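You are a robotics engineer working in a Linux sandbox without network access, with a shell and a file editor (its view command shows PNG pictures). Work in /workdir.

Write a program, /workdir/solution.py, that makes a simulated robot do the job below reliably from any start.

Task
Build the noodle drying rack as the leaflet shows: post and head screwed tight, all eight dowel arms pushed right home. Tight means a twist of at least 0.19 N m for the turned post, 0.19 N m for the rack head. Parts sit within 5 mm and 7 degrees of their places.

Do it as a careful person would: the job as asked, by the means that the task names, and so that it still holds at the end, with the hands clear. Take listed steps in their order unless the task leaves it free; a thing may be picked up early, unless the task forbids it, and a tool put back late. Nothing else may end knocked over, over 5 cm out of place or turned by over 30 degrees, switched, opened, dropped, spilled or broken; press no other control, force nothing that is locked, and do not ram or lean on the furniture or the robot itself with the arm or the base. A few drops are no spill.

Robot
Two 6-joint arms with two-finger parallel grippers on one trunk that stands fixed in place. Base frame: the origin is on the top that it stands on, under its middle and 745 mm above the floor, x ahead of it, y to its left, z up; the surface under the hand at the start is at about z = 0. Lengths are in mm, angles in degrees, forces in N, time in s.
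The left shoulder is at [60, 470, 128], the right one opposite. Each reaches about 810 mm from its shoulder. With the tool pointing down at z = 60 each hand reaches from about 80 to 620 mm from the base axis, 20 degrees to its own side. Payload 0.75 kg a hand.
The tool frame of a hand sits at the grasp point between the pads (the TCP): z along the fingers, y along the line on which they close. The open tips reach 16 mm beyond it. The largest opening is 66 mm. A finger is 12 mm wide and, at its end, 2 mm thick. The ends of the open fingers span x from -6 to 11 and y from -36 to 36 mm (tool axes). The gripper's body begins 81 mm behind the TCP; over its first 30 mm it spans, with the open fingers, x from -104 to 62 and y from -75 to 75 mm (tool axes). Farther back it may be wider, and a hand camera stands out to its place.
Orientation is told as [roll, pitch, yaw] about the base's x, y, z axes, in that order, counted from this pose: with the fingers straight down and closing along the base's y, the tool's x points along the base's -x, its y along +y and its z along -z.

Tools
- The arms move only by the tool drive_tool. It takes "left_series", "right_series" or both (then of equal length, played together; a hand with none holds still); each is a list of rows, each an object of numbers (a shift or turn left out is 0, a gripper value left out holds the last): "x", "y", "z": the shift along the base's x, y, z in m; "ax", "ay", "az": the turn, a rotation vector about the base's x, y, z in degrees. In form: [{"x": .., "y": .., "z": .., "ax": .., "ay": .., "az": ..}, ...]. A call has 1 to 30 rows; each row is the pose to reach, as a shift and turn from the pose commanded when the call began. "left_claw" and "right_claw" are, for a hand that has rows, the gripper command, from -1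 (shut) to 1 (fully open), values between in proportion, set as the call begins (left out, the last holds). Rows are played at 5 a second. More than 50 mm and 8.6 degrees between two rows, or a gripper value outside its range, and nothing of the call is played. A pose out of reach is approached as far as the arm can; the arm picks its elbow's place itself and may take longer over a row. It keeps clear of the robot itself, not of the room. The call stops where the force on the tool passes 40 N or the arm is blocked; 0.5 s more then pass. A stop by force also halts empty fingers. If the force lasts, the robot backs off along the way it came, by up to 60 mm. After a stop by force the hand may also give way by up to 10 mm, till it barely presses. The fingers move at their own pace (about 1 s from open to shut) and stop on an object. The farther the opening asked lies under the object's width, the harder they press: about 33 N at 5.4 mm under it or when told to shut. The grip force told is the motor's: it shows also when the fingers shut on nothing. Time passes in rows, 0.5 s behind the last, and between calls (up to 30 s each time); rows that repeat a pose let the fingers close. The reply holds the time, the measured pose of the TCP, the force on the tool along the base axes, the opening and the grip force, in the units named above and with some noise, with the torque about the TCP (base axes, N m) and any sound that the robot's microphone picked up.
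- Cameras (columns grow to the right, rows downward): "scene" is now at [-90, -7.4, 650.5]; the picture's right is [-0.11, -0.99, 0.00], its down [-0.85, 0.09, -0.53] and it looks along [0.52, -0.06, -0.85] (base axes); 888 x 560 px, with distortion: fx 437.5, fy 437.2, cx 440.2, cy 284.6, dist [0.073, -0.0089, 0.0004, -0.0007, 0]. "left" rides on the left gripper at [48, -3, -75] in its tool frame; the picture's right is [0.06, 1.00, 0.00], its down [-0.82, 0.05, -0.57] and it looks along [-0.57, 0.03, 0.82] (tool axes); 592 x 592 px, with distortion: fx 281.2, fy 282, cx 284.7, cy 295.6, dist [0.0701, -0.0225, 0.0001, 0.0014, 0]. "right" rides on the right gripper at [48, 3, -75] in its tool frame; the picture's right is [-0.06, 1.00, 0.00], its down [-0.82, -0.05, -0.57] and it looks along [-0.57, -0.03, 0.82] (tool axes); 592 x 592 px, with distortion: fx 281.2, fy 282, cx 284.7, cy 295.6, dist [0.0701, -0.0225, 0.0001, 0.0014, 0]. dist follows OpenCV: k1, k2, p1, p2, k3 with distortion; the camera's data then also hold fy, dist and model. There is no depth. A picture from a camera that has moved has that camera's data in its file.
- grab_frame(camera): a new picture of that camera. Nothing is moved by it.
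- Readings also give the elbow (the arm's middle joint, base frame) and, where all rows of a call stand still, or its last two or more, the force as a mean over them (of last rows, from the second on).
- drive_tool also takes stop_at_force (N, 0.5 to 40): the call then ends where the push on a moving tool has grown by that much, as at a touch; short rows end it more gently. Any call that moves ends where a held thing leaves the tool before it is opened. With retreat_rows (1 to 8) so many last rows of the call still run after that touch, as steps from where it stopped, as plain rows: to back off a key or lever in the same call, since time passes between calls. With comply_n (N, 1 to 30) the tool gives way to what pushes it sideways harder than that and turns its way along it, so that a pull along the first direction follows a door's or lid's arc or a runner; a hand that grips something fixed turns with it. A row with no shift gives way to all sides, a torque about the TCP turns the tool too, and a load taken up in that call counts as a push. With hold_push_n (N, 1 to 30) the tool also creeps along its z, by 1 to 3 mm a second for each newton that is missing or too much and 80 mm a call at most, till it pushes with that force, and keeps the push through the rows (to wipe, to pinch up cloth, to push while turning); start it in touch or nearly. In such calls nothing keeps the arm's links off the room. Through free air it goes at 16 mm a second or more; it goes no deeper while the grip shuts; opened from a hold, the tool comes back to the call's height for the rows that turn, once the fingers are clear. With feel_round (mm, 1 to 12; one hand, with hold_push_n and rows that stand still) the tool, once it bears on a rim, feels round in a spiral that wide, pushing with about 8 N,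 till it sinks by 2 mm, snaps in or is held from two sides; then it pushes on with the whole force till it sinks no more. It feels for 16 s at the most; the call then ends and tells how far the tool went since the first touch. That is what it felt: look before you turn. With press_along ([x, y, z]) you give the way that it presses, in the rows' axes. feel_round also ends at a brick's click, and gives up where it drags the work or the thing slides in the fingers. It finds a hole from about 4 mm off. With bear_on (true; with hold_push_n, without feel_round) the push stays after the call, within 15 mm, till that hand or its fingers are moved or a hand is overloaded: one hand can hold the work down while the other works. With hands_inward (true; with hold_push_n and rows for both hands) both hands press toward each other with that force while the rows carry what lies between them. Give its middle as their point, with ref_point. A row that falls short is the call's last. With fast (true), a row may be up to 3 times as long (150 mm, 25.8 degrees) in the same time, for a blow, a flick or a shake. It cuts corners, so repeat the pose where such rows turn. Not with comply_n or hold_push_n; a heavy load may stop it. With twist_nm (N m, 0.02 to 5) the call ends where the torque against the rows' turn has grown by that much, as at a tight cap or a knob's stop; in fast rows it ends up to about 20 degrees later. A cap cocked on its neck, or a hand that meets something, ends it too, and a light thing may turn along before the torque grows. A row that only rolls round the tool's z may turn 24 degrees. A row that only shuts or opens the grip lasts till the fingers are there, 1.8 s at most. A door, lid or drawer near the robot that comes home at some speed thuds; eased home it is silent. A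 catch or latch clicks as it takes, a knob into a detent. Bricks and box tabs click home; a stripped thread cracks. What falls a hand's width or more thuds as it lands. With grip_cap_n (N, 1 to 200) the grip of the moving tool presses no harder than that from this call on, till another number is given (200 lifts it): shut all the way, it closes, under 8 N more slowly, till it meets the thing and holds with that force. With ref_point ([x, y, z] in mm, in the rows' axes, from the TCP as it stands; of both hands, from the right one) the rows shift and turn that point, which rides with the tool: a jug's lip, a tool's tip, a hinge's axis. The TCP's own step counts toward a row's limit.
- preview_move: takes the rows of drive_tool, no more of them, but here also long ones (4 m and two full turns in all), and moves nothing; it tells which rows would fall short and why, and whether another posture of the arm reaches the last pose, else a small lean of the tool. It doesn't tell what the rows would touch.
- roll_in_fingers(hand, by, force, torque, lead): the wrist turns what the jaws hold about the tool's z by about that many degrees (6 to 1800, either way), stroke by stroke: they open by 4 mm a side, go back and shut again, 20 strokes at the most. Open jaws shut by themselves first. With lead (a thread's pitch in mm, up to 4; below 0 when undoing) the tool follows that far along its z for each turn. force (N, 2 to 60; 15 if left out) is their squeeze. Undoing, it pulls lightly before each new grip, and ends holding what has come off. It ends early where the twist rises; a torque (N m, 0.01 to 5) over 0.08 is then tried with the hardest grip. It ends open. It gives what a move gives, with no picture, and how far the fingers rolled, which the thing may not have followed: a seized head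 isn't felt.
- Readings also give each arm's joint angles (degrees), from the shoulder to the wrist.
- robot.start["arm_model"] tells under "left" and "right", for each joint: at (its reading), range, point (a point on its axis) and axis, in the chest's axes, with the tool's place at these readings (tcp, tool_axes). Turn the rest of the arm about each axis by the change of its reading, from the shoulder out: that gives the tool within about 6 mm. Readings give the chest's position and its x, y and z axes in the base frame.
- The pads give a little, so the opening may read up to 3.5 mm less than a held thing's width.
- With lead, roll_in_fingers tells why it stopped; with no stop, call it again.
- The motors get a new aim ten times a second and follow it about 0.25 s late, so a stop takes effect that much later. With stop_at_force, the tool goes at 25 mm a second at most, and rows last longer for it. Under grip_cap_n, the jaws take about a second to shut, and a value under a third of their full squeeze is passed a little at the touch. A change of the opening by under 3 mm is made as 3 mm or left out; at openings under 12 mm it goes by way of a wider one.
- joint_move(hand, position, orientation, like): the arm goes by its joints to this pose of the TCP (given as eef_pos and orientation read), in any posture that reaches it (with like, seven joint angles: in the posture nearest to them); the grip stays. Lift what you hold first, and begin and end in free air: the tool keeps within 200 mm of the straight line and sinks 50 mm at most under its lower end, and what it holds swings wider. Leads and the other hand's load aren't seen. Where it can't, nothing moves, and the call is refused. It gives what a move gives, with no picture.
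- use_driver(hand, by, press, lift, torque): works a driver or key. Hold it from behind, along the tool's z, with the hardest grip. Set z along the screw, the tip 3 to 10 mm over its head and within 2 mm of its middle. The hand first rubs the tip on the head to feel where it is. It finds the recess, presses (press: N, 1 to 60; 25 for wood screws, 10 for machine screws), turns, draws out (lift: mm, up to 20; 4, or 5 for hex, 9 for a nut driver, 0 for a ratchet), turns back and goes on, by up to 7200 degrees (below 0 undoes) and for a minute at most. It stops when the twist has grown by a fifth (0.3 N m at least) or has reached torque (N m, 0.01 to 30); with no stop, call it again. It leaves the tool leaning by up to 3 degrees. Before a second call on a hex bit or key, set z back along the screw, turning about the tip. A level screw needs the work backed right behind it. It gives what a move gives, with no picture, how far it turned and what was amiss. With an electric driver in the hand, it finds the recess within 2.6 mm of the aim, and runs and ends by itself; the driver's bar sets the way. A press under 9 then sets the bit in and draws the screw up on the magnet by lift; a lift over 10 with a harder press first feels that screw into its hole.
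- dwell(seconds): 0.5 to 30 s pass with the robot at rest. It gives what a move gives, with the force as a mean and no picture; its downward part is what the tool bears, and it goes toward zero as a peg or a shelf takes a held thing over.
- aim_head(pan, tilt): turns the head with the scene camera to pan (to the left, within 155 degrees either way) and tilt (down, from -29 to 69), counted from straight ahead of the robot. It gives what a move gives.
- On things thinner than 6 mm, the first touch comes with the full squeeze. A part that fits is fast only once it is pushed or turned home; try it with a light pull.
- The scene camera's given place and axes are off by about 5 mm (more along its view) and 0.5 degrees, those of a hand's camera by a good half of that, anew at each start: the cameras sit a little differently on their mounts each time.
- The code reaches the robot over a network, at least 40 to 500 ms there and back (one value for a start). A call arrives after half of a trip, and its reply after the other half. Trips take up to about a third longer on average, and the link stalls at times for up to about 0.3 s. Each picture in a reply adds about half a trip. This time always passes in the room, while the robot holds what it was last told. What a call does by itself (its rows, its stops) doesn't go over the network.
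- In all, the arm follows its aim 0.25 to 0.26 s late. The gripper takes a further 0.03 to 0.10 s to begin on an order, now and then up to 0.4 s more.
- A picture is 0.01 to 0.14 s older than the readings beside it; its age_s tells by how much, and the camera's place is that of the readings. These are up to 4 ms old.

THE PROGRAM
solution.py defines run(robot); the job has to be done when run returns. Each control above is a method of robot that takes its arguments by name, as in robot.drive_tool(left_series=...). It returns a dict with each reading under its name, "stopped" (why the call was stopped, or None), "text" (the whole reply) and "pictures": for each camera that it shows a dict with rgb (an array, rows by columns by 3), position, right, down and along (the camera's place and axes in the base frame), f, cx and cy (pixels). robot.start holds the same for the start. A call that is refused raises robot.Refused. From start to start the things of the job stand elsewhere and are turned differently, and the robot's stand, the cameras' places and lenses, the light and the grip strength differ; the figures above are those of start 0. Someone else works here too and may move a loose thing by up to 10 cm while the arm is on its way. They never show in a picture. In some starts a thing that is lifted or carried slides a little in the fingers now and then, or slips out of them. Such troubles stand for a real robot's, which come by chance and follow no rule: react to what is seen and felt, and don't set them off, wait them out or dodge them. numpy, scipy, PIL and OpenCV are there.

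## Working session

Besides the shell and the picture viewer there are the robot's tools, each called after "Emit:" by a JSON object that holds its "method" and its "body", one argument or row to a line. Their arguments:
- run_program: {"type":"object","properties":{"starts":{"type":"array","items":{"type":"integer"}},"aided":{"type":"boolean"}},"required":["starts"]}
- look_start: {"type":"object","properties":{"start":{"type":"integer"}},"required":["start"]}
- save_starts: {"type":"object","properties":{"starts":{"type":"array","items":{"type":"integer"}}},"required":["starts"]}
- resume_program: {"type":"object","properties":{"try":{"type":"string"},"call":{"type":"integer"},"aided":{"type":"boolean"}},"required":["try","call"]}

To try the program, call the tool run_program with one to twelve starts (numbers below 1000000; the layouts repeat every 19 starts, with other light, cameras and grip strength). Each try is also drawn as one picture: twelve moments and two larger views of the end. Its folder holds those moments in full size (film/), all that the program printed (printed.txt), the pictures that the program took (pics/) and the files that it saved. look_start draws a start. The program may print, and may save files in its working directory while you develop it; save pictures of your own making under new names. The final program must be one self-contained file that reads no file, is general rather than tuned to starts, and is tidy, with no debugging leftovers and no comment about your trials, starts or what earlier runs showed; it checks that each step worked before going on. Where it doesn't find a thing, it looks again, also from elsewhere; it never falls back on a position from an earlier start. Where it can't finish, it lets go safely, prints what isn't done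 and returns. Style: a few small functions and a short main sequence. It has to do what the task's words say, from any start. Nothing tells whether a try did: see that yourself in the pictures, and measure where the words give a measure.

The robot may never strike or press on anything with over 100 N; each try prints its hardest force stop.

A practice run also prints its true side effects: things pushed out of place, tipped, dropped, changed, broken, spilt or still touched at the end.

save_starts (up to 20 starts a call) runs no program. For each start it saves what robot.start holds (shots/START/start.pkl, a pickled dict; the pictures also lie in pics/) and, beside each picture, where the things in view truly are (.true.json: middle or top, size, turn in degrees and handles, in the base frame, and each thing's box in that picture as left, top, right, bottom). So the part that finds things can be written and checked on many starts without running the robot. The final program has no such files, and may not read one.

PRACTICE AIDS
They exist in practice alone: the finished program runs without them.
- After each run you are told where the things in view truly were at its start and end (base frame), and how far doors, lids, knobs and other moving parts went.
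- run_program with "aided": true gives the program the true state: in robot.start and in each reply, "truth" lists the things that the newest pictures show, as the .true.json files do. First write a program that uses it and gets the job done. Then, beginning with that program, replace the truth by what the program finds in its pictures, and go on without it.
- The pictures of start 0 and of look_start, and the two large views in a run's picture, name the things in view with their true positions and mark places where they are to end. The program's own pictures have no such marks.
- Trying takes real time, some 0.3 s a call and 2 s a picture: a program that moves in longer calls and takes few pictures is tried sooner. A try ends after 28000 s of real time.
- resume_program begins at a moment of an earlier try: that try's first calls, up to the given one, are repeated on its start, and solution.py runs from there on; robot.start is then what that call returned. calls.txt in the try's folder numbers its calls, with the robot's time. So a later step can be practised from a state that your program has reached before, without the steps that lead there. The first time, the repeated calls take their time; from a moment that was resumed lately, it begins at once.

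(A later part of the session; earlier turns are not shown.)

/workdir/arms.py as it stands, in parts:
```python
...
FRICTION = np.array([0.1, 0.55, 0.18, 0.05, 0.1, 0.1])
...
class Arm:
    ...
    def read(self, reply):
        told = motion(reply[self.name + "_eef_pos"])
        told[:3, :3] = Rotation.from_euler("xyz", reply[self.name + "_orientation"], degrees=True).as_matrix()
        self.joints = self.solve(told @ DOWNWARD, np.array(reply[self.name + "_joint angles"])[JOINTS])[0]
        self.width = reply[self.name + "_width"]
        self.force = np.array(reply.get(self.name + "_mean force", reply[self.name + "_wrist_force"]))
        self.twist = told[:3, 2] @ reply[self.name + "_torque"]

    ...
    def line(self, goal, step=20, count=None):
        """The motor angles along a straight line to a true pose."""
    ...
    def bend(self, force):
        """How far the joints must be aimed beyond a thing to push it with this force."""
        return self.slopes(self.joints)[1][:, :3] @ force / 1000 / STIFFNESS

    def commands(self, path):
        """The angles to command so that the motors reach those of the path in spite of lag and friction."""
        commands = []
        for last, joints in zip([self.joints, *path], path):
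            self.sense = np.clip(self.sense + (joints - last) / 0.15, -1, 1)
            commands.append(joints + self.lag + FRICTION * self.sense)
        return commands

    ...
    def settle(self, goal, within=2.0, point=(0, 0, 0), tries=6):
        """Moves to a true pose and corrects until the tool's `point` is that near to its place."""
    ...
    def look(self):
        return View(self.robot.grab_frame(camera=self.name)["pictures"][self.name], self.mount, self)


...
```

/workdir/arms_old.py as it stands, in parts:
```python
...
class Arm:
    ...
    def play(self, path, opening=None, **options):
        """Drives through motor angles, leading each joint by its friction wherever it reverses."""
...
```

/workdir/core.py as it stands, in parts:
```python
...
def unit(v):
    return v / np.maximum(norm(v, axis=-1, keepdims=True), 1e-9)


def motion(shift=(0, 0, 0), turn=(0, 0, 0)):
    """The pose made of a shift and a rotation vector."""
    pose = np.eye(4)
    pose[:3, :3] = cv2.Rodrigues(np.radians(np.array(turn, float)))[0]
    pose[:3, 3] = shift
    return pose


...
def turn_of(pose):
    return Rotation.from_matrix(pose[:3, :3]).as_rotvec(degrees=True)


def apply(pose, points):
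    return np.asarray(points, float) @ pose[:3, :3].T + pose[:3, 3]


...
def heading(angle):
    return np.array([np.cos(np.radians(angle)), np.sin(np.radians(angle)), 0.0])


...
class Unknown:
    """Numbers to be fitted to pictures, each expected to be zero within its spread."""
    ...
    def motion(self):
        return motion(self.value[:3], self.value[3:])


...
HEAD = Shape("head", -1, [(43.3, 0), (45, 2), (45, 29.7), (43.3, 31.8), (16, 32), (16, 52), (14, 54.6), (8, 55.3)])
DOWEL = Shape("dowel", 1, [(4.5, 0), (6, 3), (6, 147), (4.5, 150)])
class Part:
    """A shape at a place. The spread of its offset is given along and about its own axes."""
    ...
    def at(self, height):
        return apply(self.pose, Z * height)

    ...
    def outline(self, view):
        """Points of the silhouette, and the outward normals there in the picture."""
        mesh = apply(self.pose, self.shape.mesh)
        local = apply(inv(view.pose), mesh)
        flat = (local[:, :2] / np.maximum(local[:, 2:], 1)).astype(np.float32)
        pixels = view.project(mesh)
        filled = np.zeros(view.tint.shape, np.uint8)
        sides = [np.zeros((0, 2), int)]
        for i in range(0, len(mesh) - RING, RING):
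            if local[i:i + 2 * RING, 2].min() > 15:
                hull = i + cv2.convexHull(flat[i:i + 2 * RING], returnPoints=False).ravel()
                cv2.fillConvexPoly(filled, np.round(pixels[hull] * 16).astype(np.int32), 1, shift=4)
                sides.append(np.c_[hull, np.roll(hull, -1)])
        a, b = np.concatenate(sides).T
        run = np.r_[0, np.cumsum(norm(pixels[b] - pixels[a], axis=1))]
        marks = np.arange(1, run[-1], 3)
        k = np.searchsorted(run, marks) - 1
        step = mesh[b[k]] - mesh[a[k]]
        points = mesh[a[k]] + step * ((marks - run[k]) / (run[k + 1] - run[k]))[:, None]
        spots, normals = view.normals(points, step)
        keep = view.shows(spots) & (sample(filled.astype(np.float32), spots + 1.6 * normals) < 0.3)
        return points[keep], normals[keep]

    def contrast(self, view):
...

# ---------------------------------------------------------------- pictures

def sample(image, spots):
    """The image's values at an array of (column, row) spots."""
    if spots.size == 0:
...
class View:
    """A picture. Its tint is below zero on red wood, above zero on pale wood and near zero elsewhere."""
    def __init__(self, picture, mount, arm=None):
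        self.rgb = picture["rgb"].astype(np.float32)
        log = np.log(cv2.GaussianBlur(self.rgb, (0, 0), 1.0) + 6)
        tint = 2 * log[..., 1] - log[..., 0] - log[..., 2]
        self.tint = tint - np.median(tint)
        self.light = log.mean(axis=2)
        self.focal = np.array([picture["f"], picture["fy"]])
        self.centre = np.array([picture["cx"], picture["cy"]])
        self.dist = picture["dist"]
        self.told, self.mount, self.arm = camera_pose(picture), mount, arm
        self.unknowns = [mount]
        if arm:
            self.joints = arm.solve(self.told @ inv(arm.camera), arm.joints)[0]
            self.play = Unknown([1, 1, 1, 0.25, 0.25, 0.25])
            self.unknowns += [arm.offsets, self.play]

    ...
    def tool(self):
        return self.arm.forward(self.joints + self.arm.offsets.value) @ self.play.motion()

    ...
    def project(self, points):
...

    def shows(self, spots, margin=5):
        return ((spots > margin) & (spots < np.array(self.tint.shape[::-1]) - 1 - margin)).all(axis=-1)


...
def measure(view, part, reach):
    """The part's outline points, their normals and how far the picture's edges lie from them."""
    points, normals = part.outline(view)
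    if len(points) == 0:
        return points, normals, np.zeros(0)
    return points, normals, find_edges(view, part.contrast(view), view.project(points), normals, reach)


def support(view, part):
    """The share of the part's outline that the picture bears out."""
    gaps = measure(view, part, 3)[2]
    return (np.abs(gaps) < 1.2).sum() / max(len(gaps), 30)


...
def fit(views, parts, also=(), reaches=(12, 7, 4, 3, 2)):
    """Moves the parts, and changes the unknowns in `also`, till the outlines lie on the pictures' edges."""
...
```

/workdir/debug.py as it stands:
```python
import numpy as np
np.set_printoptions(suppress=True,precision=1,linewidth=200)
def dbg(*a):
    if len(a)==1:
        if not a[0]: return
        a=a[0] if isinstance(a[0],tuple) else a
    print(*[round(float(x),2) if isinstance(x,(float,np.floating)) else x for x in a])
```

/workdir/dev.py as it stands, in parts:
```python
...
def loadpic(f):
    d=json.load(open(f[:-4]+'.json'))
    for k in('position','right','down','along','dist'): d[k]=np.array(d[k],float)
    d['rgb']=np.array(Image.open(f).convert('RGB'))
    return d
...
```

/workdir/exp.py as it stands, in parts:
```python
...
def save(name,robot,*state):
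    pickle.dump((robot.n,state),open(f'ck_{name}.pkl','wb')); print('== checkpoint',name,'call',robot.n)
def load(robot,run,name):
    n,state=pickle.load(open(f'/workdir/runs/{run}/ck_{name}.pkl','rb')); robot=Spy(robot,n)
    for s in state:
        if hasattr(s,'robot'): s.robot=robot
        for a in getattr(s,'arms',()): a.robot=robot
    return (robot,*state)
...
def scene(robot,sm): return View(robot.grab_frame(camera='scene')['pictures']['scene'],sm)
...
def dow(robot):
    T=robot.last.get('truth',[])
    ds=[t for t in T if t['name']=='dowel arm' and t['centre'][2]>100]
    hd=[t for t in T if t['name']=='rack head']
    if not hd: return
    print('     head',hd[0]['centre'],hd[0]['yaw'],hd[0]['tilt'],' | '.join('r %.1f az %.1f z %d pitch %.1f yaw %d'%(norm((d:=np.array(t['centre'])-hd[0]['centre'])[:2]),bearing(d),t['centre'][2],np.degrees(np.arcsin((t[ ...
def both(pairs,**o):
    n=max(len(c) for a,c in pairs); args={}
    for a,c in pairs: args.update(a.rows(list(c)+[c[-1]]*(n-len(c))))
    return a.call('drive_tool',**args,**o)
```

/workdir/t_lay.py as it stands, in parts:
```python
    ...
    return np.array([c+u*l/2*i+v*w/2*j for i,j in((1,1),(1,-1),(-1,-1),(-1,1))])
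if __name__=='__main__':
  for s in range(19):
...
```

View /workdir/v/a.png

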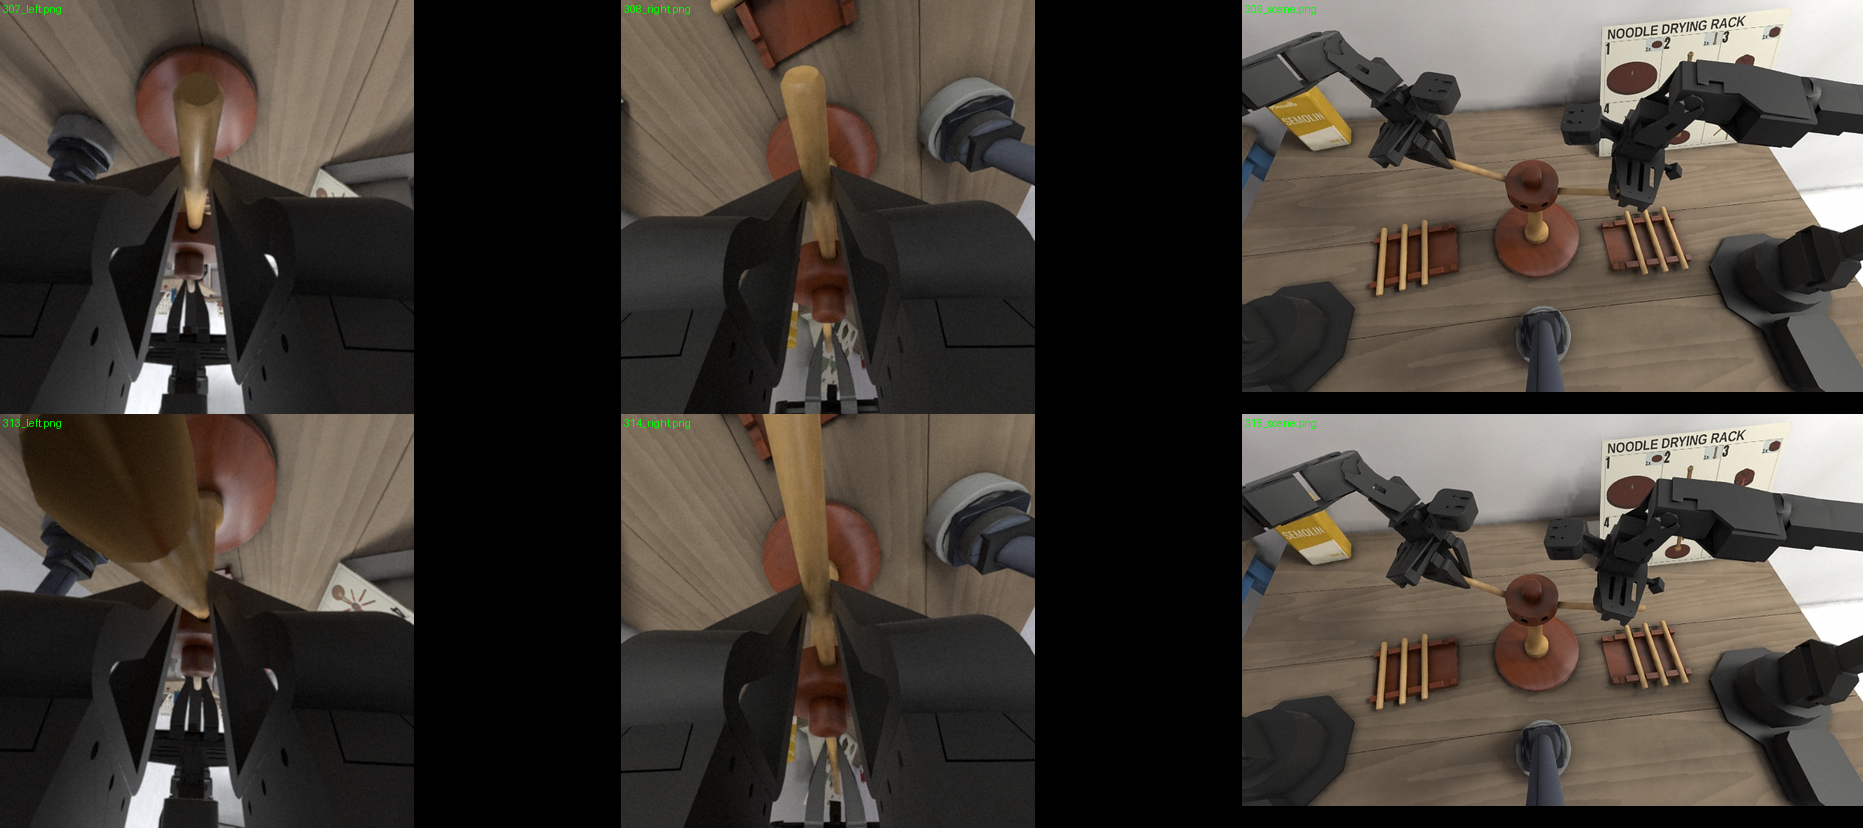

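```bash
cd /workdir; python -c "
from PIL import Image
a=Image.open('start0/pics/000_scene.png').convert('RGB'); a=a.resize((1332,840),Image.BICUBIC)
b=Image.open('runs/016_start0/pics/246_right.png').convert('RGB').crop((0,350,300,592)).rotate(180).resize((900,726),Image.BICUBIC)
M=Image.new('RGB',(2232,840)); M.paste(a,(0,0)); M.paste(b,(1332,0)); M.save('v/a.png')"; ls pics v runs
```

```text
pics:

runs:
002_start0
003_start0
004_start0
005_start0
006_start0
007_start0
008_start0
009_start0
010_start0
011_start0
012_start0
013_start0
014_start0
015_start0
016_start0
017_start0

v:
a.png
m0.png
m12.png
m18.png
m6.png
```

View /workdir/v/a.png

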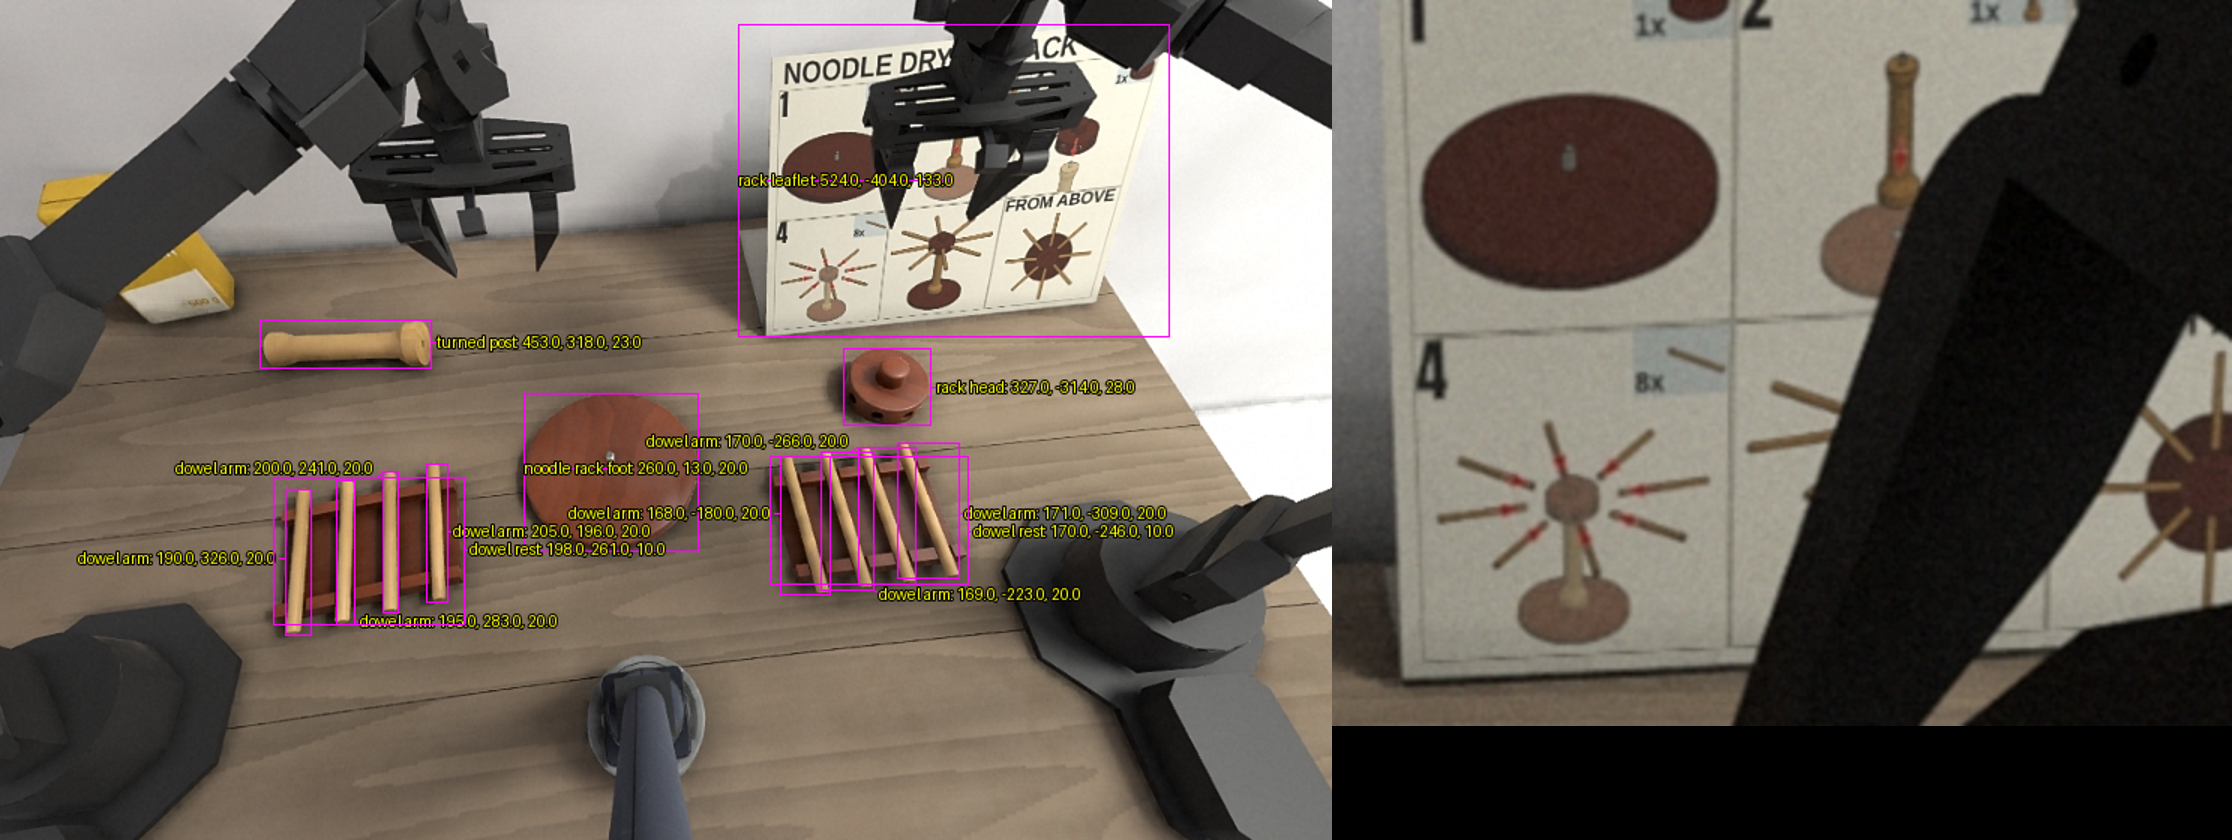

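```bash
cd /workdir; python - <<'E'
s=open('core.py').read()
s=s.replace('''        keep = view.shows(spots) & (sample(filled.astype(np.float32), spots + 1.6 * normals) < 0.3)
        return points[keep], normals[keep]
''','''        keep = view.shows(spots) & (sample(filled.astype(np.float32), spots + 1.6 * normals) < 0.3)
        return points[keep], normals[keep]
''')
s=s.replace('''

# ---------------------------------------------------------------- pictures
''','''

class Holes:
    """The eight level holes of a head, the first of them along its x."""

    def __init__(self, head):
        self.head, self.unknowns = head, head.unknowns

    @property
    def pose(self):
        return self.head.pose

    def mouth(self, k):
        """A pose on the rim whose z points into hole k and whose x points down."""
        return self.pose @ motion(turn=Z * (45 * k + 180)) @ motion([-45, 0, 16], Y * 90)

    def outline(self, view):
        ring = np.array([heading(angle) for angle in range(0, 360, 15)])
        mouths = [m for m in map(self.mouth, range(8)) if unit((m - view.pose)[:3, 3]) @ m[:3, 2] > 0.4]
        points = np.reshape([apply(m, ring * 6.1 + Z * 2.8) for m in mouths], (-1, 3))
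        tangents = np.reshape([np.cross(Z, ring) @ m[:3, :3].T for m in mouths], (-1, 3))
        spots, normals = view.normals(points, tangents)
        return points[view.shows(spots)], normals[view.shows(spots)]

    def contrast(self, view):
        return -0.3 * view.light


# ---------------------------------------------------------------- pictures
''')
s=s.replace('''    def shows(self, spots, margin=5):''','''    def past_fingers(self, points):
        """Which of the points the hand's own fingers do not hide."""
        if not self.arm:
            return np.ones(len(points), bool)
        eye, local = self.arm.camera[:3, 3], apply(inv(self.tool), points)
        share = (eye[0] + 3) / np.maximum(eye[0] - local[:, 0], 1e-6)
        crossing = eye + (local - eye) * share[:, None]
        return (share > 1) | (crossing[:, 2] > 22) | (np.abs(crossing[:, 1]) < self.width / 2)

    def shows(self, spots, margin=5):''')
s=s.replace('''            self.play = Unknown([1, 1, 1, 0.25, 0.25, 0.25])''','''            self.width = arm.width
            self.play = Unknown([1, 1, 1, 0.25, 0.25, 0.25])''')
s=s.replace('''    points, normals = part.outline(view)
    if len(points) == 0:''','''    points, normals = part.outline(view)
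    seen = view.past_fingers(points)
    points, normals = points[seen], normals[seen]
    if len(points) == 0:''')
open('core.py','w').write(s)
E
cat > t_dow.py <<'E'
import os; os.environ['OMP_NUM_THREADS']='1'
from exp import *
from dev import loadpic
from PIL import Image, ImageDraw
class Dummy: start=None; Refused=None
def draw(v,parts,box,S):
    im=Image.fromarray(v.rgb.astype(np.uint8)).crop(box).resize((int((box[2]-box[0])*S),int((box[3]-box[1])*S)),Image.BICUBIC); d=ImageDraw.Draw(im)
    for p in parts:
        pts,n,g=measure(v,p,3); sp=v.project(pts)
        for s,nn,gg in zip(sp,n,g):
            q=(s+.5-box[:2])*S; d.ellipse([q[0]-1,q[1]-1,q[0]+1,q[1]+1],fill=(0,255,0) if abs(gg)<1.2 else (255,0,255))
            if gg==gg: r=q+nn*gg*S; d.line([*q,*r],fill=(0,255,255))
    return im
if __name__=='__main__':
    robot,L,R,sm,parts,hL,hR,GL,GR=load(Dummy(),'016_start0','front')
    P='runs/016_start0/pics/'
    vs=View(loadpic(P+'287_scene.png'),sm)
    head=Part(HEAD,motion([218.2,-5.1,202],Z*71),[5,5,.3,.2,.2,4]); H=Holes(head)
    fit([vs],[head,H],reaches=(5,3,2,2)); print(head.pose[:3,3],head.offset.value)
    M=Image.new('RGB',(1900,1200)); x=0
    for name,a,n,h,k in(('L',L,'283_left',hL,0),('L',L,'286_left',hL,0),('R',R,'259_right',hR,4),('R',R,'266_right',hR,4)):
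        v=View(loadpic(P+n+'.png'),a.mount,a); d=Part(DOWEL,v.tool@h,[2,2,5,2,3,.01])
        def rep(t): 
            m=inv(H.mouth(k)); print(name,t,'tip',apply(m,d.at(150)),'ax',(m[:3,:3]@d.axis*57.3)[:2],d.offset.value,v.play.value,'%.2f'%support(v,d),'%.2f'%support(v,H),'%.2f'%support(v,head),'ends',d.at(0)[2].round(1),d.at(150)[2].round(1))
        fit([v],[d],reaches=(20,14,8,5,3,2)); rep('hand'); h2=inv(v.tool)@d.pose
        fit([v,vs],[head,H],[v.play],reaches=(6,4,3,2,2)); d=Part(DOWEL,v.tool@h2,[1]*6); rep('play'); print(head.offset.value)
        M.paste(draw(v,[d,H,head],(210,90,365,480),3),(x,0)); x+=470
    M.save('v/a.png')
E
python t_dow.py
```

```text
[217.8  -4.2 202. ] [ 0.8  0.7  0.  -0.  -0.  -0. ]
L hand tip [ -6.    0.3 -35.4] ax [10.4 -0.3] [-0.4  0.5  1.8  0.4  0.5 -0. ] [0. 0. 0. 0. 0. 0.] 0.41 0.30 0.45 ends 251.3 224.0
L play tip [ -5.5   0.6 -35.5] ax [10.5 -0.5] [0. 0. 0. 0. 0. 0.] [ 0.2  0.1  0.3 -0.   0.1 -0. ] 0.41 0.47 0.19 ends 251.0 223.5
[ 0.7  0.7  0.  -0.  -0.   0.2]
L hand tip [-1.2 -0.4 -9.6] ax [10.5 -0.5] [-0.4  0.5  1.8  0.4  0.5  0. ] [0. 0. 0. 0. 0. 0.] 0.45 0.20 0.19 ends 246.8 219.3
L play tip [-0.7  0.  -9.8] ax [10.5 -0.8] [0. 0. 0. 0. 0. 0.] [ 0.3  0.1  0.3 -0.   0.1 -0. ] 0.45 0.23 0.25 ends 246.4 218.7
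[ 0.7  0.7  0.1 -0.  -0.   0.5]
R hand tip [-10.4   0.2 -35.2] ax [10.  -0.5] [-1.4  1.1 -0.4  0.1 -0.1  0. ] [0. 0. 0. 0. 0. 0.] 0.68 0.27 0.44 ends 254.4 228.4
R play tip [-11.1   0.2 -35. ] ax [ 9.9 -0.1] [0. 0. 0. 0. 0. 0.] [-0.2  0.3 -0.4 -0.  -0.1 -0.1] 0.68 0.43 0.68 ends 254.8 229.0
[ 0.7  0.6 -0.  -0.  -0.   0.1]
R hand tip [ -4.7   0.7 -10.9] ax [ 9.7 -0.1] [-1.2  1.  -0.3  0.  -0.2 -0. ] [0. 0. 0. 0. 0. 0.] 0.59 0.20 0.57 ends 248.1 222.6
R play tip [ -5.3   1.3 -10.9] ax [ 9.7 -0.3] [0. 0. 0. 0. 0. 0.] [-0.1  0.3 -0.5  0.  -0.1 -0. ] 0.59 0.23 0.71 ends 248.5 223.2
[ 0.8  0.6 -0.  -0.  -0.   0.4]
```

View /workdir/v/a.png

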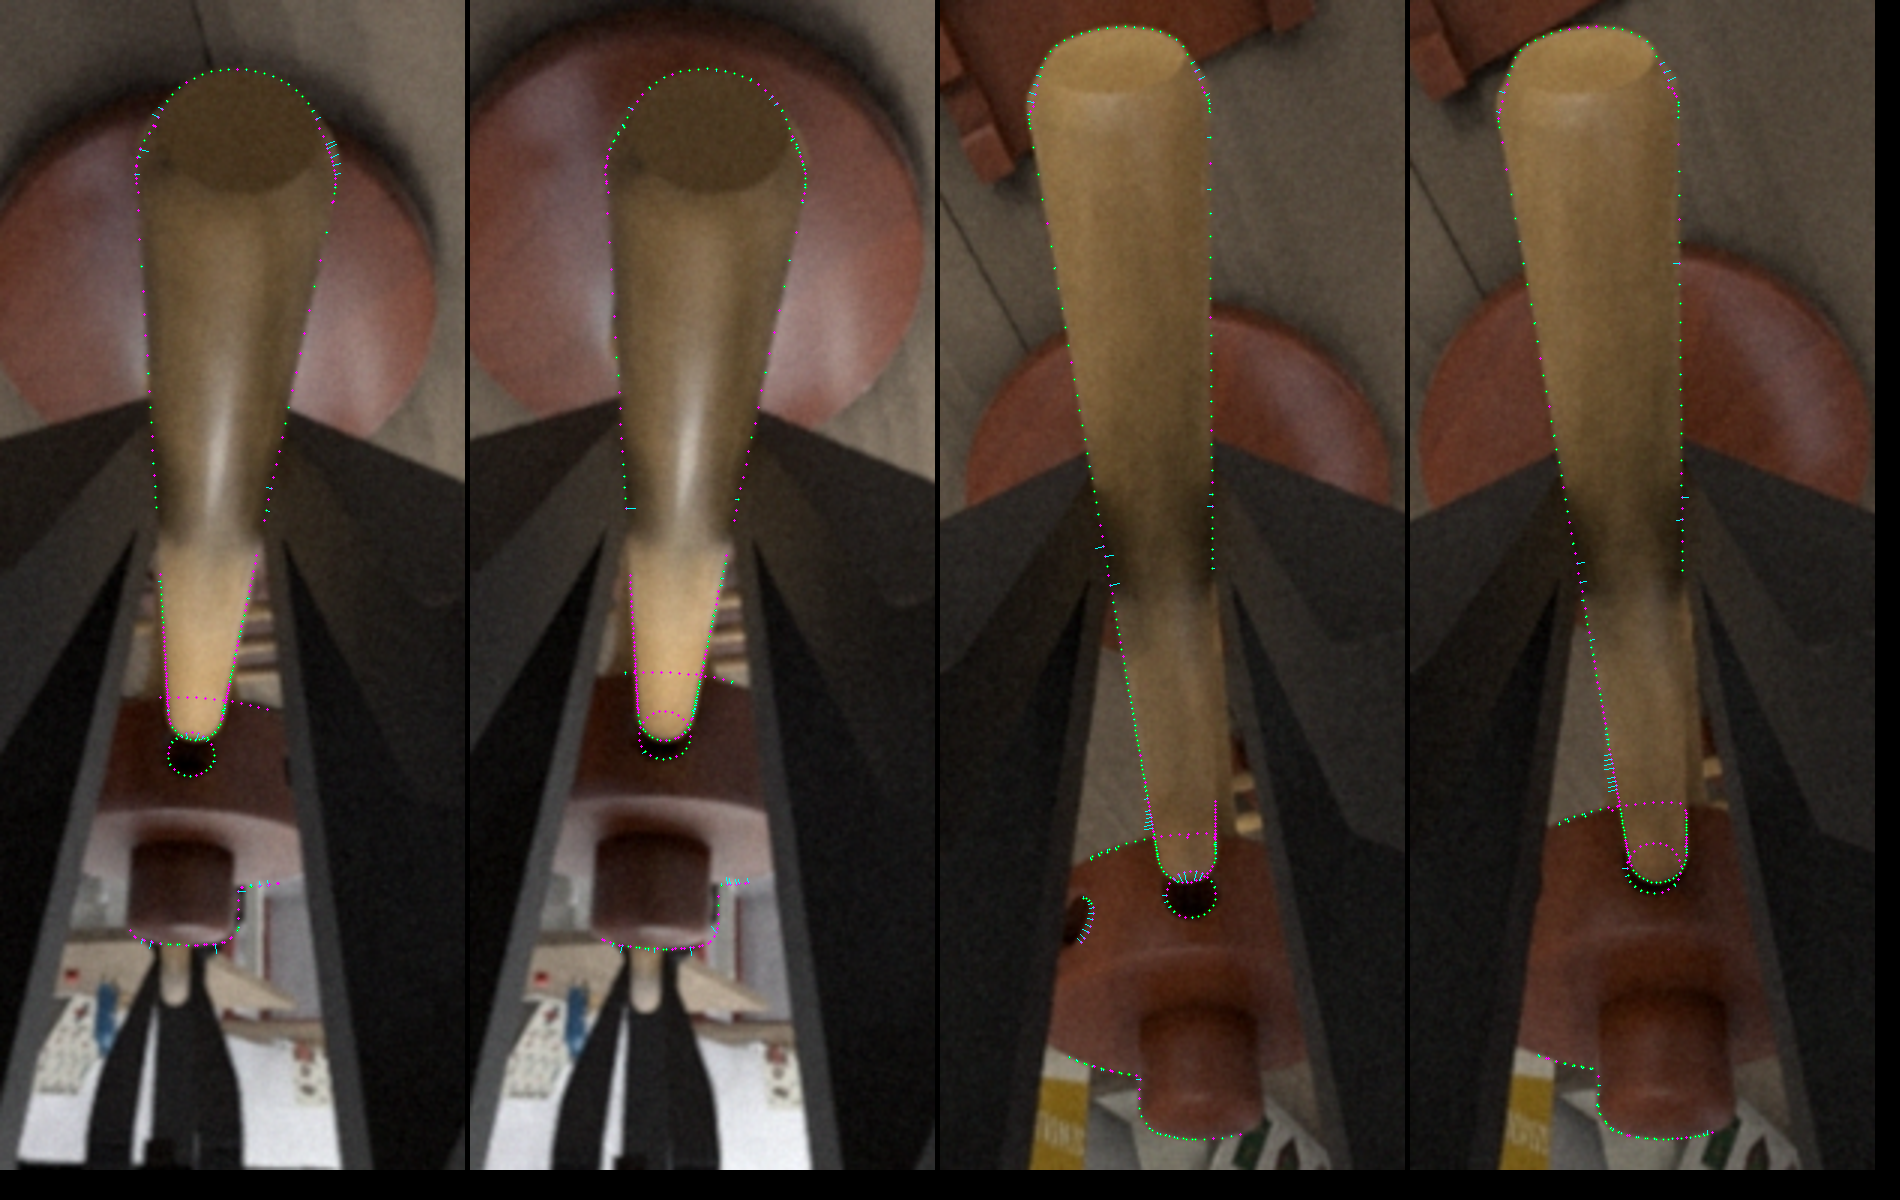

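```bash
cd /workdir; python - <<'E'
s=open('core.py').read()
s=s.replace("eye, local = self.arm.camera[:3, 3], apply(inv(self.tool), points)","eye, local = (inv(self.tool) @ self.pose)[:3, 3], apply(inv(self.tool), points)")
open('core.py','w').write(s)
E
cat >> exp.py <<'E'
def follow2(goals,count=2):
    both([(a,a.commands(a.line(g,count=count))) for a,g in goals.items()])
    for a in goals: a.lag=a.command-a.joints-FRICTION*a.sense
E
cat > solution.py <<'E'
import sys; sys.path.insert(0,'/workdir')
from exp import *
def run(robot):
    robot,L,R,sm,parts,hL,hR,GL,GR=load(robot,'016_start0','front')
    held={L:hL,R:hR}
    head=Part(HEAD,motion([218.2,-5.1,202],Z*71),[5,5,.3,.2,.2,4]); H=Holes(head); K={L:0,R:4}
    M={a:H.mouth(K[a]) for a in K}
    tip=lambda a: apply(held[a],Z*150)
    at=lambda a: apply(inv(M[a])@a.pose,tip(a))
    goal=lambda a,s: M[a]@motion(Z*(s-150))@inv(held[a])
    for a in K: a.settle(goal(a,-45),2,tip(a))
    vs=scene(robot,sm); fit([vs],[head,H],reaches=(5,3,2,2))
    V={a:a.look() for a in K}
    for a,v in V.items():
        d=Part(DOWEL,v.tool@held[a],[2,2,5,2,3,.01]); fit([v],[d],reaches=(20,14,8,5,3,2)); held[a]=inv(v.tool)@d.pose
    fit([vs,*V.values()],[head,H],[v.play for v in V.values()],reaches=(6,4,3,2,2))
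    for a,v in V.items():
        held[a]=inv(a.pose)@v.tool@held[a]; print(v.play.value)
    M={a:H.mouth(K[a]) for a in K}; print(head.pose[:3,3],head.offset.value)
    def rep(t):
        for a in K: print(t,a.name,'tip',at(a),'rot',turn_of(inv(M[a])@a.pose@held[a]),'F',M[a][:3,:3].T@a.force,'w',a.width,'lag',(a.lag*100).round(),a.sense)
        dow(robot)
    rep('pre')
    for s in(-35,-27,-20,-14,-9,-4):
        follow2({a:goal(a,s) for a in K}); rep(s)
    L.look(); R.look(); scene(robot,sm)
    save('near',robot,L,R,sm,parts,held[L],held[R],M[L],M[R])
    for s in(1,6,11,16):
        both([(a,a.commands(a.line(goal(a,s),count=2))) for a in K]); rep(s)
    for F in(3,6,9,12,14,16):
        s=np.mean([at(a)[2] for a in K])
        both([(a,a.commands(a.line(goal(a,s+3),count=2)+a.bend(M[a][:3,2]*F))) for a in K]); rep(f'F{F}')
        if F in(9,16): L.look(); R.look(); scene(robot,sm)
E
```

```text
(no output)
```

Emit:
{"method": "resume_program", "body": {
  "try": "016_start0",
  "call": 247,
  "aided": true
}}

```text
start 0: the program ran to its end; ended at 497 s after 32 calls; force stops 0; side effects: nr arm is still touched; nr arm is still touched; picture: runs/018_start0/film.png
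truly, at the start (base frame, mm): noodle rack foot middle [260.0, 13.0, 20.0], turned 165.0 degrees; dowel arm middle [190.0, 326.0, 20.0], turned 6.0 degrees; dowel arm middle [195.0, 283.0, 20.0], turned 6.0 degrees; dowel arm middle [200.0, 241.0, 20.0], turned 6.0 degrees; dowel arm middle [205.0, 196.0, 20.0], turned 6.0 degrees; dowel arm middle [168.0, -180.0, 20.0], turned 1.0 degrees; dowel arm middle [169.0, -223.0, 20.0], turned 1.0 degrees; dowel arm middle [170.0, -266.0, 20.0], turned 1.0 degrees; dowel arm middle [171.0, -309.0, 20.0], turned 1.0 degrees; turned post middle [453.0, 318.0, 23.0], turned 85.0 degrees; rack head middle [327.0, -314.0, 28.0], turned -118.0 degrees; rack leaflet middle [524.0, -404.0, 133.0], turned -90.0 degrees; dowel rest middle [170.0, -246.0, 10.0], turned -89.0 degrees; dowel rest middle [198.0, 261.0, 10.0], turned -84.0 degrees
truly, at the end (base frame, mm): noodle rack foot middle [216.0, -3.0, 20.0], turned -146.0 degrees; dowel arm middle [191.0, 325.0, 20.0], turned 6.0 degrees; dowel arm middle [195.0, 282.0, 20.0], turned 6.0 degrees; dowel arm middle [200.0, 239.0, 20.0], turned 6.0 degrees; dowel arm middle [245.0, 90.0, 219.0], turned -107.0 degrees; dowel arm middle [184.0, -96.0, 218.0], turned 71.0 degrees; dowel arm middle [169.0, -222.0, 20.0], turned 1.0 degrees; dowel arm middle [170.0, -265.0, 20.0], turned 1.0 degrees; dowel arm middle [171.0, -308.0, 20.0], turned 1.0 degrees; turned post middle [216.0, -3.0, 121.0], turned -150.0 degrees; rack head middle [215.0, -3.0, 229.0], turned 71.0 degrees; dowel rest middle [170.0, -244.0, 10.0], turned -89.0 degrees; dowel rest middle [197.0, 260.0, 10.0], turned -84.0 degrees

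F3 left tip [-2.4 -3.1 22.6] rot [ 0.2 -0.7  0. ] F [ 2.8 -5.8 -5.6] w 10.3 lag [-16. -91. -60.  19.  -9. -35.] [ 1.   1.  -1.  -0.2 -1.   1. ]
F3 right tip [-1.3  0.4 19.4] rot [-0.1 -0.   0. ] F [ 3.9 -0.6 -7. ] w 10.3 lag [  -5.  -68. -112.   39.   34.  225.] [-0.6  1.  -1.  -0.3 -1.   0.3]
     head [216.0, -4.0, 229.0] 70.0 0 r 99.0 az 71.7 z 218 pitch 0.5 yaw -108 | r 99.3 az -108.8 z 218 pitch 0.1 yaw 72
F6 left tip [-1.1  0.1 22.8] rot [-0.1 -0.7 -0.1] F [  2.   -8.3 -16.1] w 10.3 lag [-16. -91. -60.  19.  -9. -35.] [ 1.   1.  -1.  -1.  -0.8  1. ]
F6 right tip [ 2.7  0.9 21.2] rot [0.1 0.5 0.5] F [  4.9  -0.2 -23.4] w 10.3 lag [  -5.  -68. -112.   39.   34.  225.] [-0.6  1.  -1.  -0.5 -1.   0.7]
     head [216.0, -4.0, 229.0] 70.0 0 r 97.7 az 70.3 z 217 pitch 1.3 yaw -109 | r 98.4 az -109.0 z 216 pitch 1.6 yaw 71
F9 left tip [-2.6  1.4 23.1] rot [-0.1 -0.8 -0. ] F [  4.4  -8.9 -22.2] w 10.6 lag [-16. -91. -60.  19.  -9. -35.] [ 1.   1.  -1.  -1.  -0.7  1. ]
F9 right tip [ 3.8  1.  22.9] rot [-0.   0.8  0.3] F [  2.6  -0.1 -25.2] w 10.3 lag [  -5.  -68. -112.   39.   34.  225.] [ 0.  1. -1. -1. -1.  1.]
     head [217.0, -4.0, 229.0] 70.0 0 r 97.7 az 70.3 z 218 pitch 0.5 yaw -110 | r 98.7 az -109.5 z 215 pitch 2.4 yaw 71
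F12 left tip [-3.6 -0.3 26.9] rot [-0.1 -1.1 -0.2] F [  3.4  -6.3 -22.8] w 10.6 lag [-16. -91. -60.  19.  -9. -35.] [ 1.  1. -1. -1. -1.  1.]
F12 right tip [ 3.   1.2 24.7] rot [-0.   0.6  0.3] F [  3.3  -0.1 -25.9] w 10.3 lag [  -5.  -68. -112.   39.   34.  225.] [ 0.2  1.  -1.  -1.  -1.   1. ]
     head [216.0, -4.0, 229.0] 70.0 0 r 97.7 az 70.3 z 218 pitch 0.5 yaw -109 | r 98.4 az -109.0 z 216 pitch 2.0 yaw 71
F14 left tip [-5.  -2.6 35. ] rot [ 0.1 -1.4 -0.6] F [  5.2  -6.4 -23.2] w 10.6 lag [-16. -91. -60.  19.  -9. -35.] [ 1.  1. -1. -1. -1.  1.]
F14 right tip [ 1.1  1.5 29.2] rot [-0.1 -0.   0.3] F [  3.    1.2 -24.3] w 10.3 lag [  -5.  -68. -112.   39.   34.  225.] [ 0.1  1.  -1.  -1.  -1.   1. ]
     head [216.0, -4.0, 229.0] 70.0 0 r 98.4 az 71.0 z 218 pitch 0.9 yaw -108 | r 98.4 az -109.0 z 216 pitch 1.3 yaw 71
F16 left tip [-7.3 -6.2 45.2] rot [ 0.2 -2.2 -1.2] F [  2.   -4.9 -24.6] w 10.6 lag [-16. -91. -60.  19.  -9. -35.] [ 1.  1. -1. -1. -1.  1.]
F16 right tip [-0.7  1.9 37.3] rot [-0.3 -0.3  0.3] F [  3.8   1.1 -26.7] w 10.3 lag [  -5.  -68. -112.   39.   34.  225.] [-0.3  1.  -1.  -1.  -0.1  1. ]
     head [216.0, -3.0, 229.0] 71.0 0 r 97.4 az 72.7 z 219 pitch 1.3 yaw -107 | r 98.4 az -109.0 z 217 pitch 0.5 yaw 71
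```

```bash
cd /workdir; cat runs/018_start0/printed.txt
```

```text
  settle left 2 [ 0.9 -0.3 -0.2]
  settle right 2 [-0.  -0.2 -1.2]
[-0.2  0.2 -0.5 -0.  -0.2 -0.1]
[-0.6  0.8 -0.4 -0.  -0.1 -0.2]
[218.   -4.1 201.9] [ 0.8  0.5 -0.1 -0.  -0.1  0.3]
pre left tip [  0.3   0.6 -43.4] rot [ 0.5  0.2 -0.1] F [-1.   7.3  3. ] w 10.3 lag [-17. -68. -50.  21.  39. -18.] [-1.  -1.   1.   1.  -0.2 -1. ]
pre right tip [ -1.4   2.3 -44.7] rot [-0.1 -0.  -0. ] F [-2.9  1.3 -0.1] w 10.3 lag [-13. -48. -77.  21.  26. 218.] [-0.3  1.   1.  -0.9 -1.  -0.2]
     head [216.0, -4.0, 229.0] 71.0 0 r 164.1 az 70.8 z 217 pitch 0.5 yaw -109 | r 163.2 az -109.3 z 218 pitch 0.5 yaw 71
-35 left tip [ -0.9  -1.8 -36.1] rot [ 0.2 -0.  -0.1] F [-2.5 10.7  1. ] w 10.3 lag [ -2. -45. -59.  17.   1.  -3.] [ 1.  -1.   1.   0.8 -1.   1. ]
-35 right tip [  4.9  -0.3 -36.7] rot [ 0.   0.8 -0.1] F [ 3.   0.4 -6.7] w 10.3 lag [ -13.  -69. -109.   28.    2.  216.] [-1.   1.  -1.   0.6 -1.  -1. ]
     head [216.0, -4.0, 229.0] 71.0 0 r 157.2 az 71.4 z 217 pitch 0.5 yaw -109 | r 155.0 az -108.4 z 213 pitch 0.9 yaw 71
-27 left tip [  2.   -0.5 -27.6] rot [-0.   0.  -0.7] F [ 1.7 -6.6 -3. ] w 10.3 lag [ 14. -70. -69.   2. -31.  -7.] [ 1.   1.  -1.  -0.5 -1.   1. ]
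-27 right tip [  0.3  -0.4 -26. ] rot [-0.  -0.1 -0. ] F [ 3.4 -0.4 -6.1] w 10.3 lag [  -7.  -82. -111.   31.   29.  223.] [-0.9  1.  -1.   1.  -1.  -1. ]
     head [216.0, -4.0, 229.0] 71.0 0 r 148.9 az 71.2 z 214 pitch 0.5 yaw -108 | r 144.2 az -108.2 z 216 pitch 0.5 yaw 71
-20 left tip [  0.8   1.1 -19.4] rot [ 0.1 -0.1  0.1] F [ 1.9 -6.7 -2.8] w 10.3 lag [ 17. -92. -72. -17.  -4.  25.] [ 1.  1. -1. -1. -1.  1.]
-20 right tip [ -0.5  -0.3 -19.5] rot [-0.  -0.1 -0. ] F [ 3.9 -0.4 -6.9] w 10.3 lag [  -4.  -82. -107.   34.   38.  227.] [-0.5  1.  -1.   1.  -0.6 -0.4]
     head [216.0, -4.0, 229.0] 71.0 0 r 141.1 az 70.5 z 215 pitch 0.5 yaw -109 | r 137.9 az -108.2 z 217 pitch 0.5 yaw 71
-14 left tip [  0.4  -1.3 -14.2] rot [0.2 0.  0.1] F [ 1.8 -6.3 -3.6] w 10.3 lag [ 14. -79. -92. -17.   2.  55.] [ 1.  1. -1. -1. -1.  1.]
-14 right tip [  0.2  -0.1 -14.4] rot [-0. -0. -0.] F [ 2.6  0.7 -5.5] w 10.3 lag [  -3.  -74. -119.   38.   43.  230.] [-0.2  1.  -1.   1.  -1.  -0.1]
     head [216.0, -4.0, 229.0] 71.0 0 r 135.4 az 71.0 z 216 pitch 0.9 yaw -109 | r 132.8 az -108.4 z 217 pitch 0.5 yaw 71
-9 left tip [-0.4  0.9 -8.5] rot [-0.2  0.2 -0.2] F [ 2.5 -7.4 -4.7] w 10.3 lag [  3. -96. -55.   4. -17.   1.] [ 1.  1. -1. -1. -1.  1.]
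-9 right tip [-1.7 -0.1 -8.5] rot [-0.  -0.2 -0. ] F [ 5.5  0.8 -6.5] w 10.3 lag [  -3.  -69. -104.   41.   45.  231.] [-0.1  1.  -1.   1.  -1.   0.1]
     head [216.0, -4.0, 229.0] 71.0 0 r 129.4 az 70.6 z 217 pitch 0.5 yaw -108 | r 127.4 az -108.3 z 218 pitch 0.5 yaw 71
-4 left tip [ 0.4 -0.4 -3.5] rot [-0.1  0.1 -0.1] F [ 2.  -5.1 -3.3] w 10.3 lag [-16. -91. -60.  19.  -9. -35.] [ 1.   1.  -1.  -0.5 -1.   1. ]
-4 right tip [ 0.9  0.1 -4.7] rot [0.  0.2 0. ] F [ 2.7  0.8 -7.4] w 10.3 lag [  -5.  -68. -112.   39.   34.  225.] [-0.1  1.  -1.   1.  -1.   0.3]
     head [216.0, -4.0, 229.0] 71.0 0 r 124.9 az 70.8 z 216 pitch 0.5 yaw -108 | r 123.3 az -108.4 z 216 pitch 0.1 yaw 71
== checkpoint near call 263
1 left tip [ 0.  -0.3  1.3] rot [ 0.1 -0.1  0.2] F [ 2.5 -7.  -3.8] w 10.3 lag [-16. -91. -60.  19.  -9. -35.] [ 1.   1.  -1.  -0.4 -1.   1. ]
1 right tip [0.  0.1 0.9] rot [0.  0.1 0. ] F [ 3.1 -0.5 -7.4] w 10.3 lag [  -5.  -68. -112.   39.   34.  225.] [-0.1  1.  -1.   0.8 -1.  -0.1]
     head [216.0, -4.0, 229.0] 71.0 0 r 119.9 az 70.5 z 216 pitch 0.5 yaw -109 | r 117.0 az -108.4 z 217 pitch 0.1 yaw 71
6 left tip [0.8 2.  3.3] rot [-0.1 -0.   0.3] F [ 1.7 -7.1 -6.3] w 10.3 lag [-16. -91. -60.  19.  -9. -35.] [ 1.  1. -1. -1. -1.  1.]
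6 right tip [0.2 0.3 5.8] rot [-0.1  0.2  0. ] F [ 3.  -0.6 -7.3] w 10.3 lag [  -5.  -68. -112.   39.   34.  225.] [-0.2  1.  -1.   0.7 -1.  -0.5]
     head [216.0, -4.0, 229.0] 70.0 0 r 118.3 az 69.7 z 216 pitch 0.9 yaw -109 | r 112.9 az -108.6 z 217 pitch 0.1 yaw 72
11 left tip [ 0.7  0.3 10. ] rot [ 0.1 -0.1  0.1] F [ 2.9 -7.8 -4.3] w 10.3 lag [-16. -91. -60.  19.  -9. -35.] [ 1.  1. -1. -1. -1.  1.]
11 right tip [-0.1  0.5 10.8] rot [-0.1  0.2  0. ] F [ 3.5 -0.7 -7.1] w 10.3 lag [  -5.  -68. -112.   39.   34.  225.] [-0.1  1.  -1.   0.2 -1.  -0. ]
     head [216.0, -4.0, 229.0] 70.0 0 r 111.3 az 70.6 z 216 pitch 1.6 yaw -110 | r 107.5 az -108.4 z 217 pitch 0.1 yaw 72
16 left tip [ 0.3  0.  14.4] rot [ 0.1 -0.2  0.2] F [ 2.5 -7.4 -4.6] w 10.3 lag [-16. -91. -60.  19.  -9. -35.] [ 1.  1. -1. -1. -1.  1.]
16 right tip [-0.   0.5 15.9] rot [-0.1  0.2  0. ] F [ 3.5  0.7 -7.9] w 10.3 lag [  -5.  -68. -112.   39.   34.  225.] [-0.3  1.  -1.  -0.1 -1.   0.2]
     head [216.0, -4.0, 229.0] 70.0 0 r 107.2 az 70.4 z 216 pitch 1.6 yaw -109 | r 102.5 az -108.8 z 217 pitch 0.1 yaw 72
F3 left tip [-2.4 -3.1 22.6] rot [ 0.2 -0.7  0. ] F [ 2.8 -5.8 -5.6] w 10.3 lag [-16. -91. -60.  19.  -9. -35.] [ 1.   1.  -1.  -0.2 -1.   1. ]
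F3 right tip [-1.3  0.4 19.4] rot [-0.1 -0.   0. ] F [ 3.9 -0.6 -7. ] w 10.3 lag [  -5.  -68. -112.   39.   34.  225.] [-0.6  1.  -1.  -0.3 -1.   0.3]
     head [216.0, -4.0, 229.0] 70.0 0 r 99.0 az 71.7 z 218 pitch 0.5 yaw -108 | r 99.3 az -108.8 z 218 pitch 0.1 yaw 72
F6 left tip [-1.1  0.1 22.8] rot [-0.1 -0.7 -0.1] F [  2.   -8.3 -16.1] w 10.3 lag [-16. -91. -60.  19.  -9. -35.] [ 1.   1.  -1.  -1.  -0.8  1. ]
F6 right tip [ 2.7  0.9 21.2] rot [0.1 0.5 0.5] F [  4.9  -0.2 -23.4] w 10.3 lag [  -5.  -68. -112.   39.   34.  225.] [-0.6  1.  -1.  -0.5 -1.   0.7]
     head [216.0, -4.0, 229.0] 70.0 0 r 97.7 az 70.3 z 217 pitch 1.3 yaw -109 | r 98.4 az -109.0 z 216 pitch 1.6 yaw 71
F9 left tip [-2.6  1.4 23.1] rot [-0.1 -0.8 -0. ] F [  4.4  -8.9 -22.2] w 10.6 lag [-16. -91. -60.  19.  -9. -35.] [ 1.   1.  -1.  -1.  -0.7  1. ]
F9 right tip [ 3.8  1.  22.9] rot [-0.   0.8  0.3] F [  2.6  -0.1 -25.2] w 10.3 lag [  -5.  -68. -112.   39.   34.  225.] [ 0.  1. -1. -1. -1.  1.]
     head [217.0, -4.0, 229.0] 70.0 0 r 97.7 az 70.3 z 218 pitch 0.5 yaw -110 | r 98.7 az -109.5 z 215 pitch 2.4 yaw 71
F12 left tip [-3.6 -0.3 26.9] rot [-0.1 -1.1 -0.2] F [  3.4  -6.3 -22.8] w 10.6 lag [-16. -91. -60.  19.  -9. -35.] [ 1.  1. -1. -1. -1.  1.]
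F12 right tip [ 3.   1.2 24.7] rot [-0.   0.6  0.3] F [  3.3  -0.1 -25.9] w 10.3 lag [  -5.  -68. -112.   39.   34.  225.] [ 0.2  1.  -1.  -1.  -1.   1. ]
     head [216.0, -4.0, 229.0] 70.0 0 r 97.7 az 70.3 z 218 pitch 0.5 yaw -109 | r 98.4 az -109.0 z 216 pitch 2.0 yaw 71
F14 left tip [-5.  -2.6 35. ] rot [ 0.1 -1.4 -0.6] F [  5.2  -6.4 -23.2] w 10.6 lag [-16. -91. -60.  19.  -9. -35.] [ 1.  1. -1. -1. -1.  1.]
F14 right tip [ 1.1  1.5 29.2] rot [-0.1 -0.   0.3] F [  3.    1.2 -24.3] w 10.3 lag [  -5.  -68. -112.   39.   34.  225.] [ 0.1  1.  -1.  -1.  -1.   1. ]
     head [216.0, -4.0, 229.0] 70.0 0 r 98.4 az 71.0 z 218 pitch 0.9 yaw -108 | r 98.4 az -109.0 z 216 pitch 1.3 yaw 71
F16 left tip [-7.3 -6.2 45.2] rot [ 0.2 -2.2 -1.2] F [  2.   -4.9 -24.6] w 10.6 lag [-16. -91. -60.  19.  -9. -35.] [ 1.  1. -1. -1. -1.  1.]
F16 right tip [-0.7  1.9 37.3] rot [-0.3 -0.3  0.3] F [  3.8   1.1 -26.7] w 10.3 lag [  -5.  -68. -112.   39.   34.  225.] [-0.3  1.  -1.  -1.  -0.1  1. ]
     head [216.0, -3.0, 229.0] 71.0 0 r 97.4 az 72.7 z 219 pitch 1.3 yaw -107 | r 98.4 az -109.0 z 217 pitch 0.5 yaw 71
```

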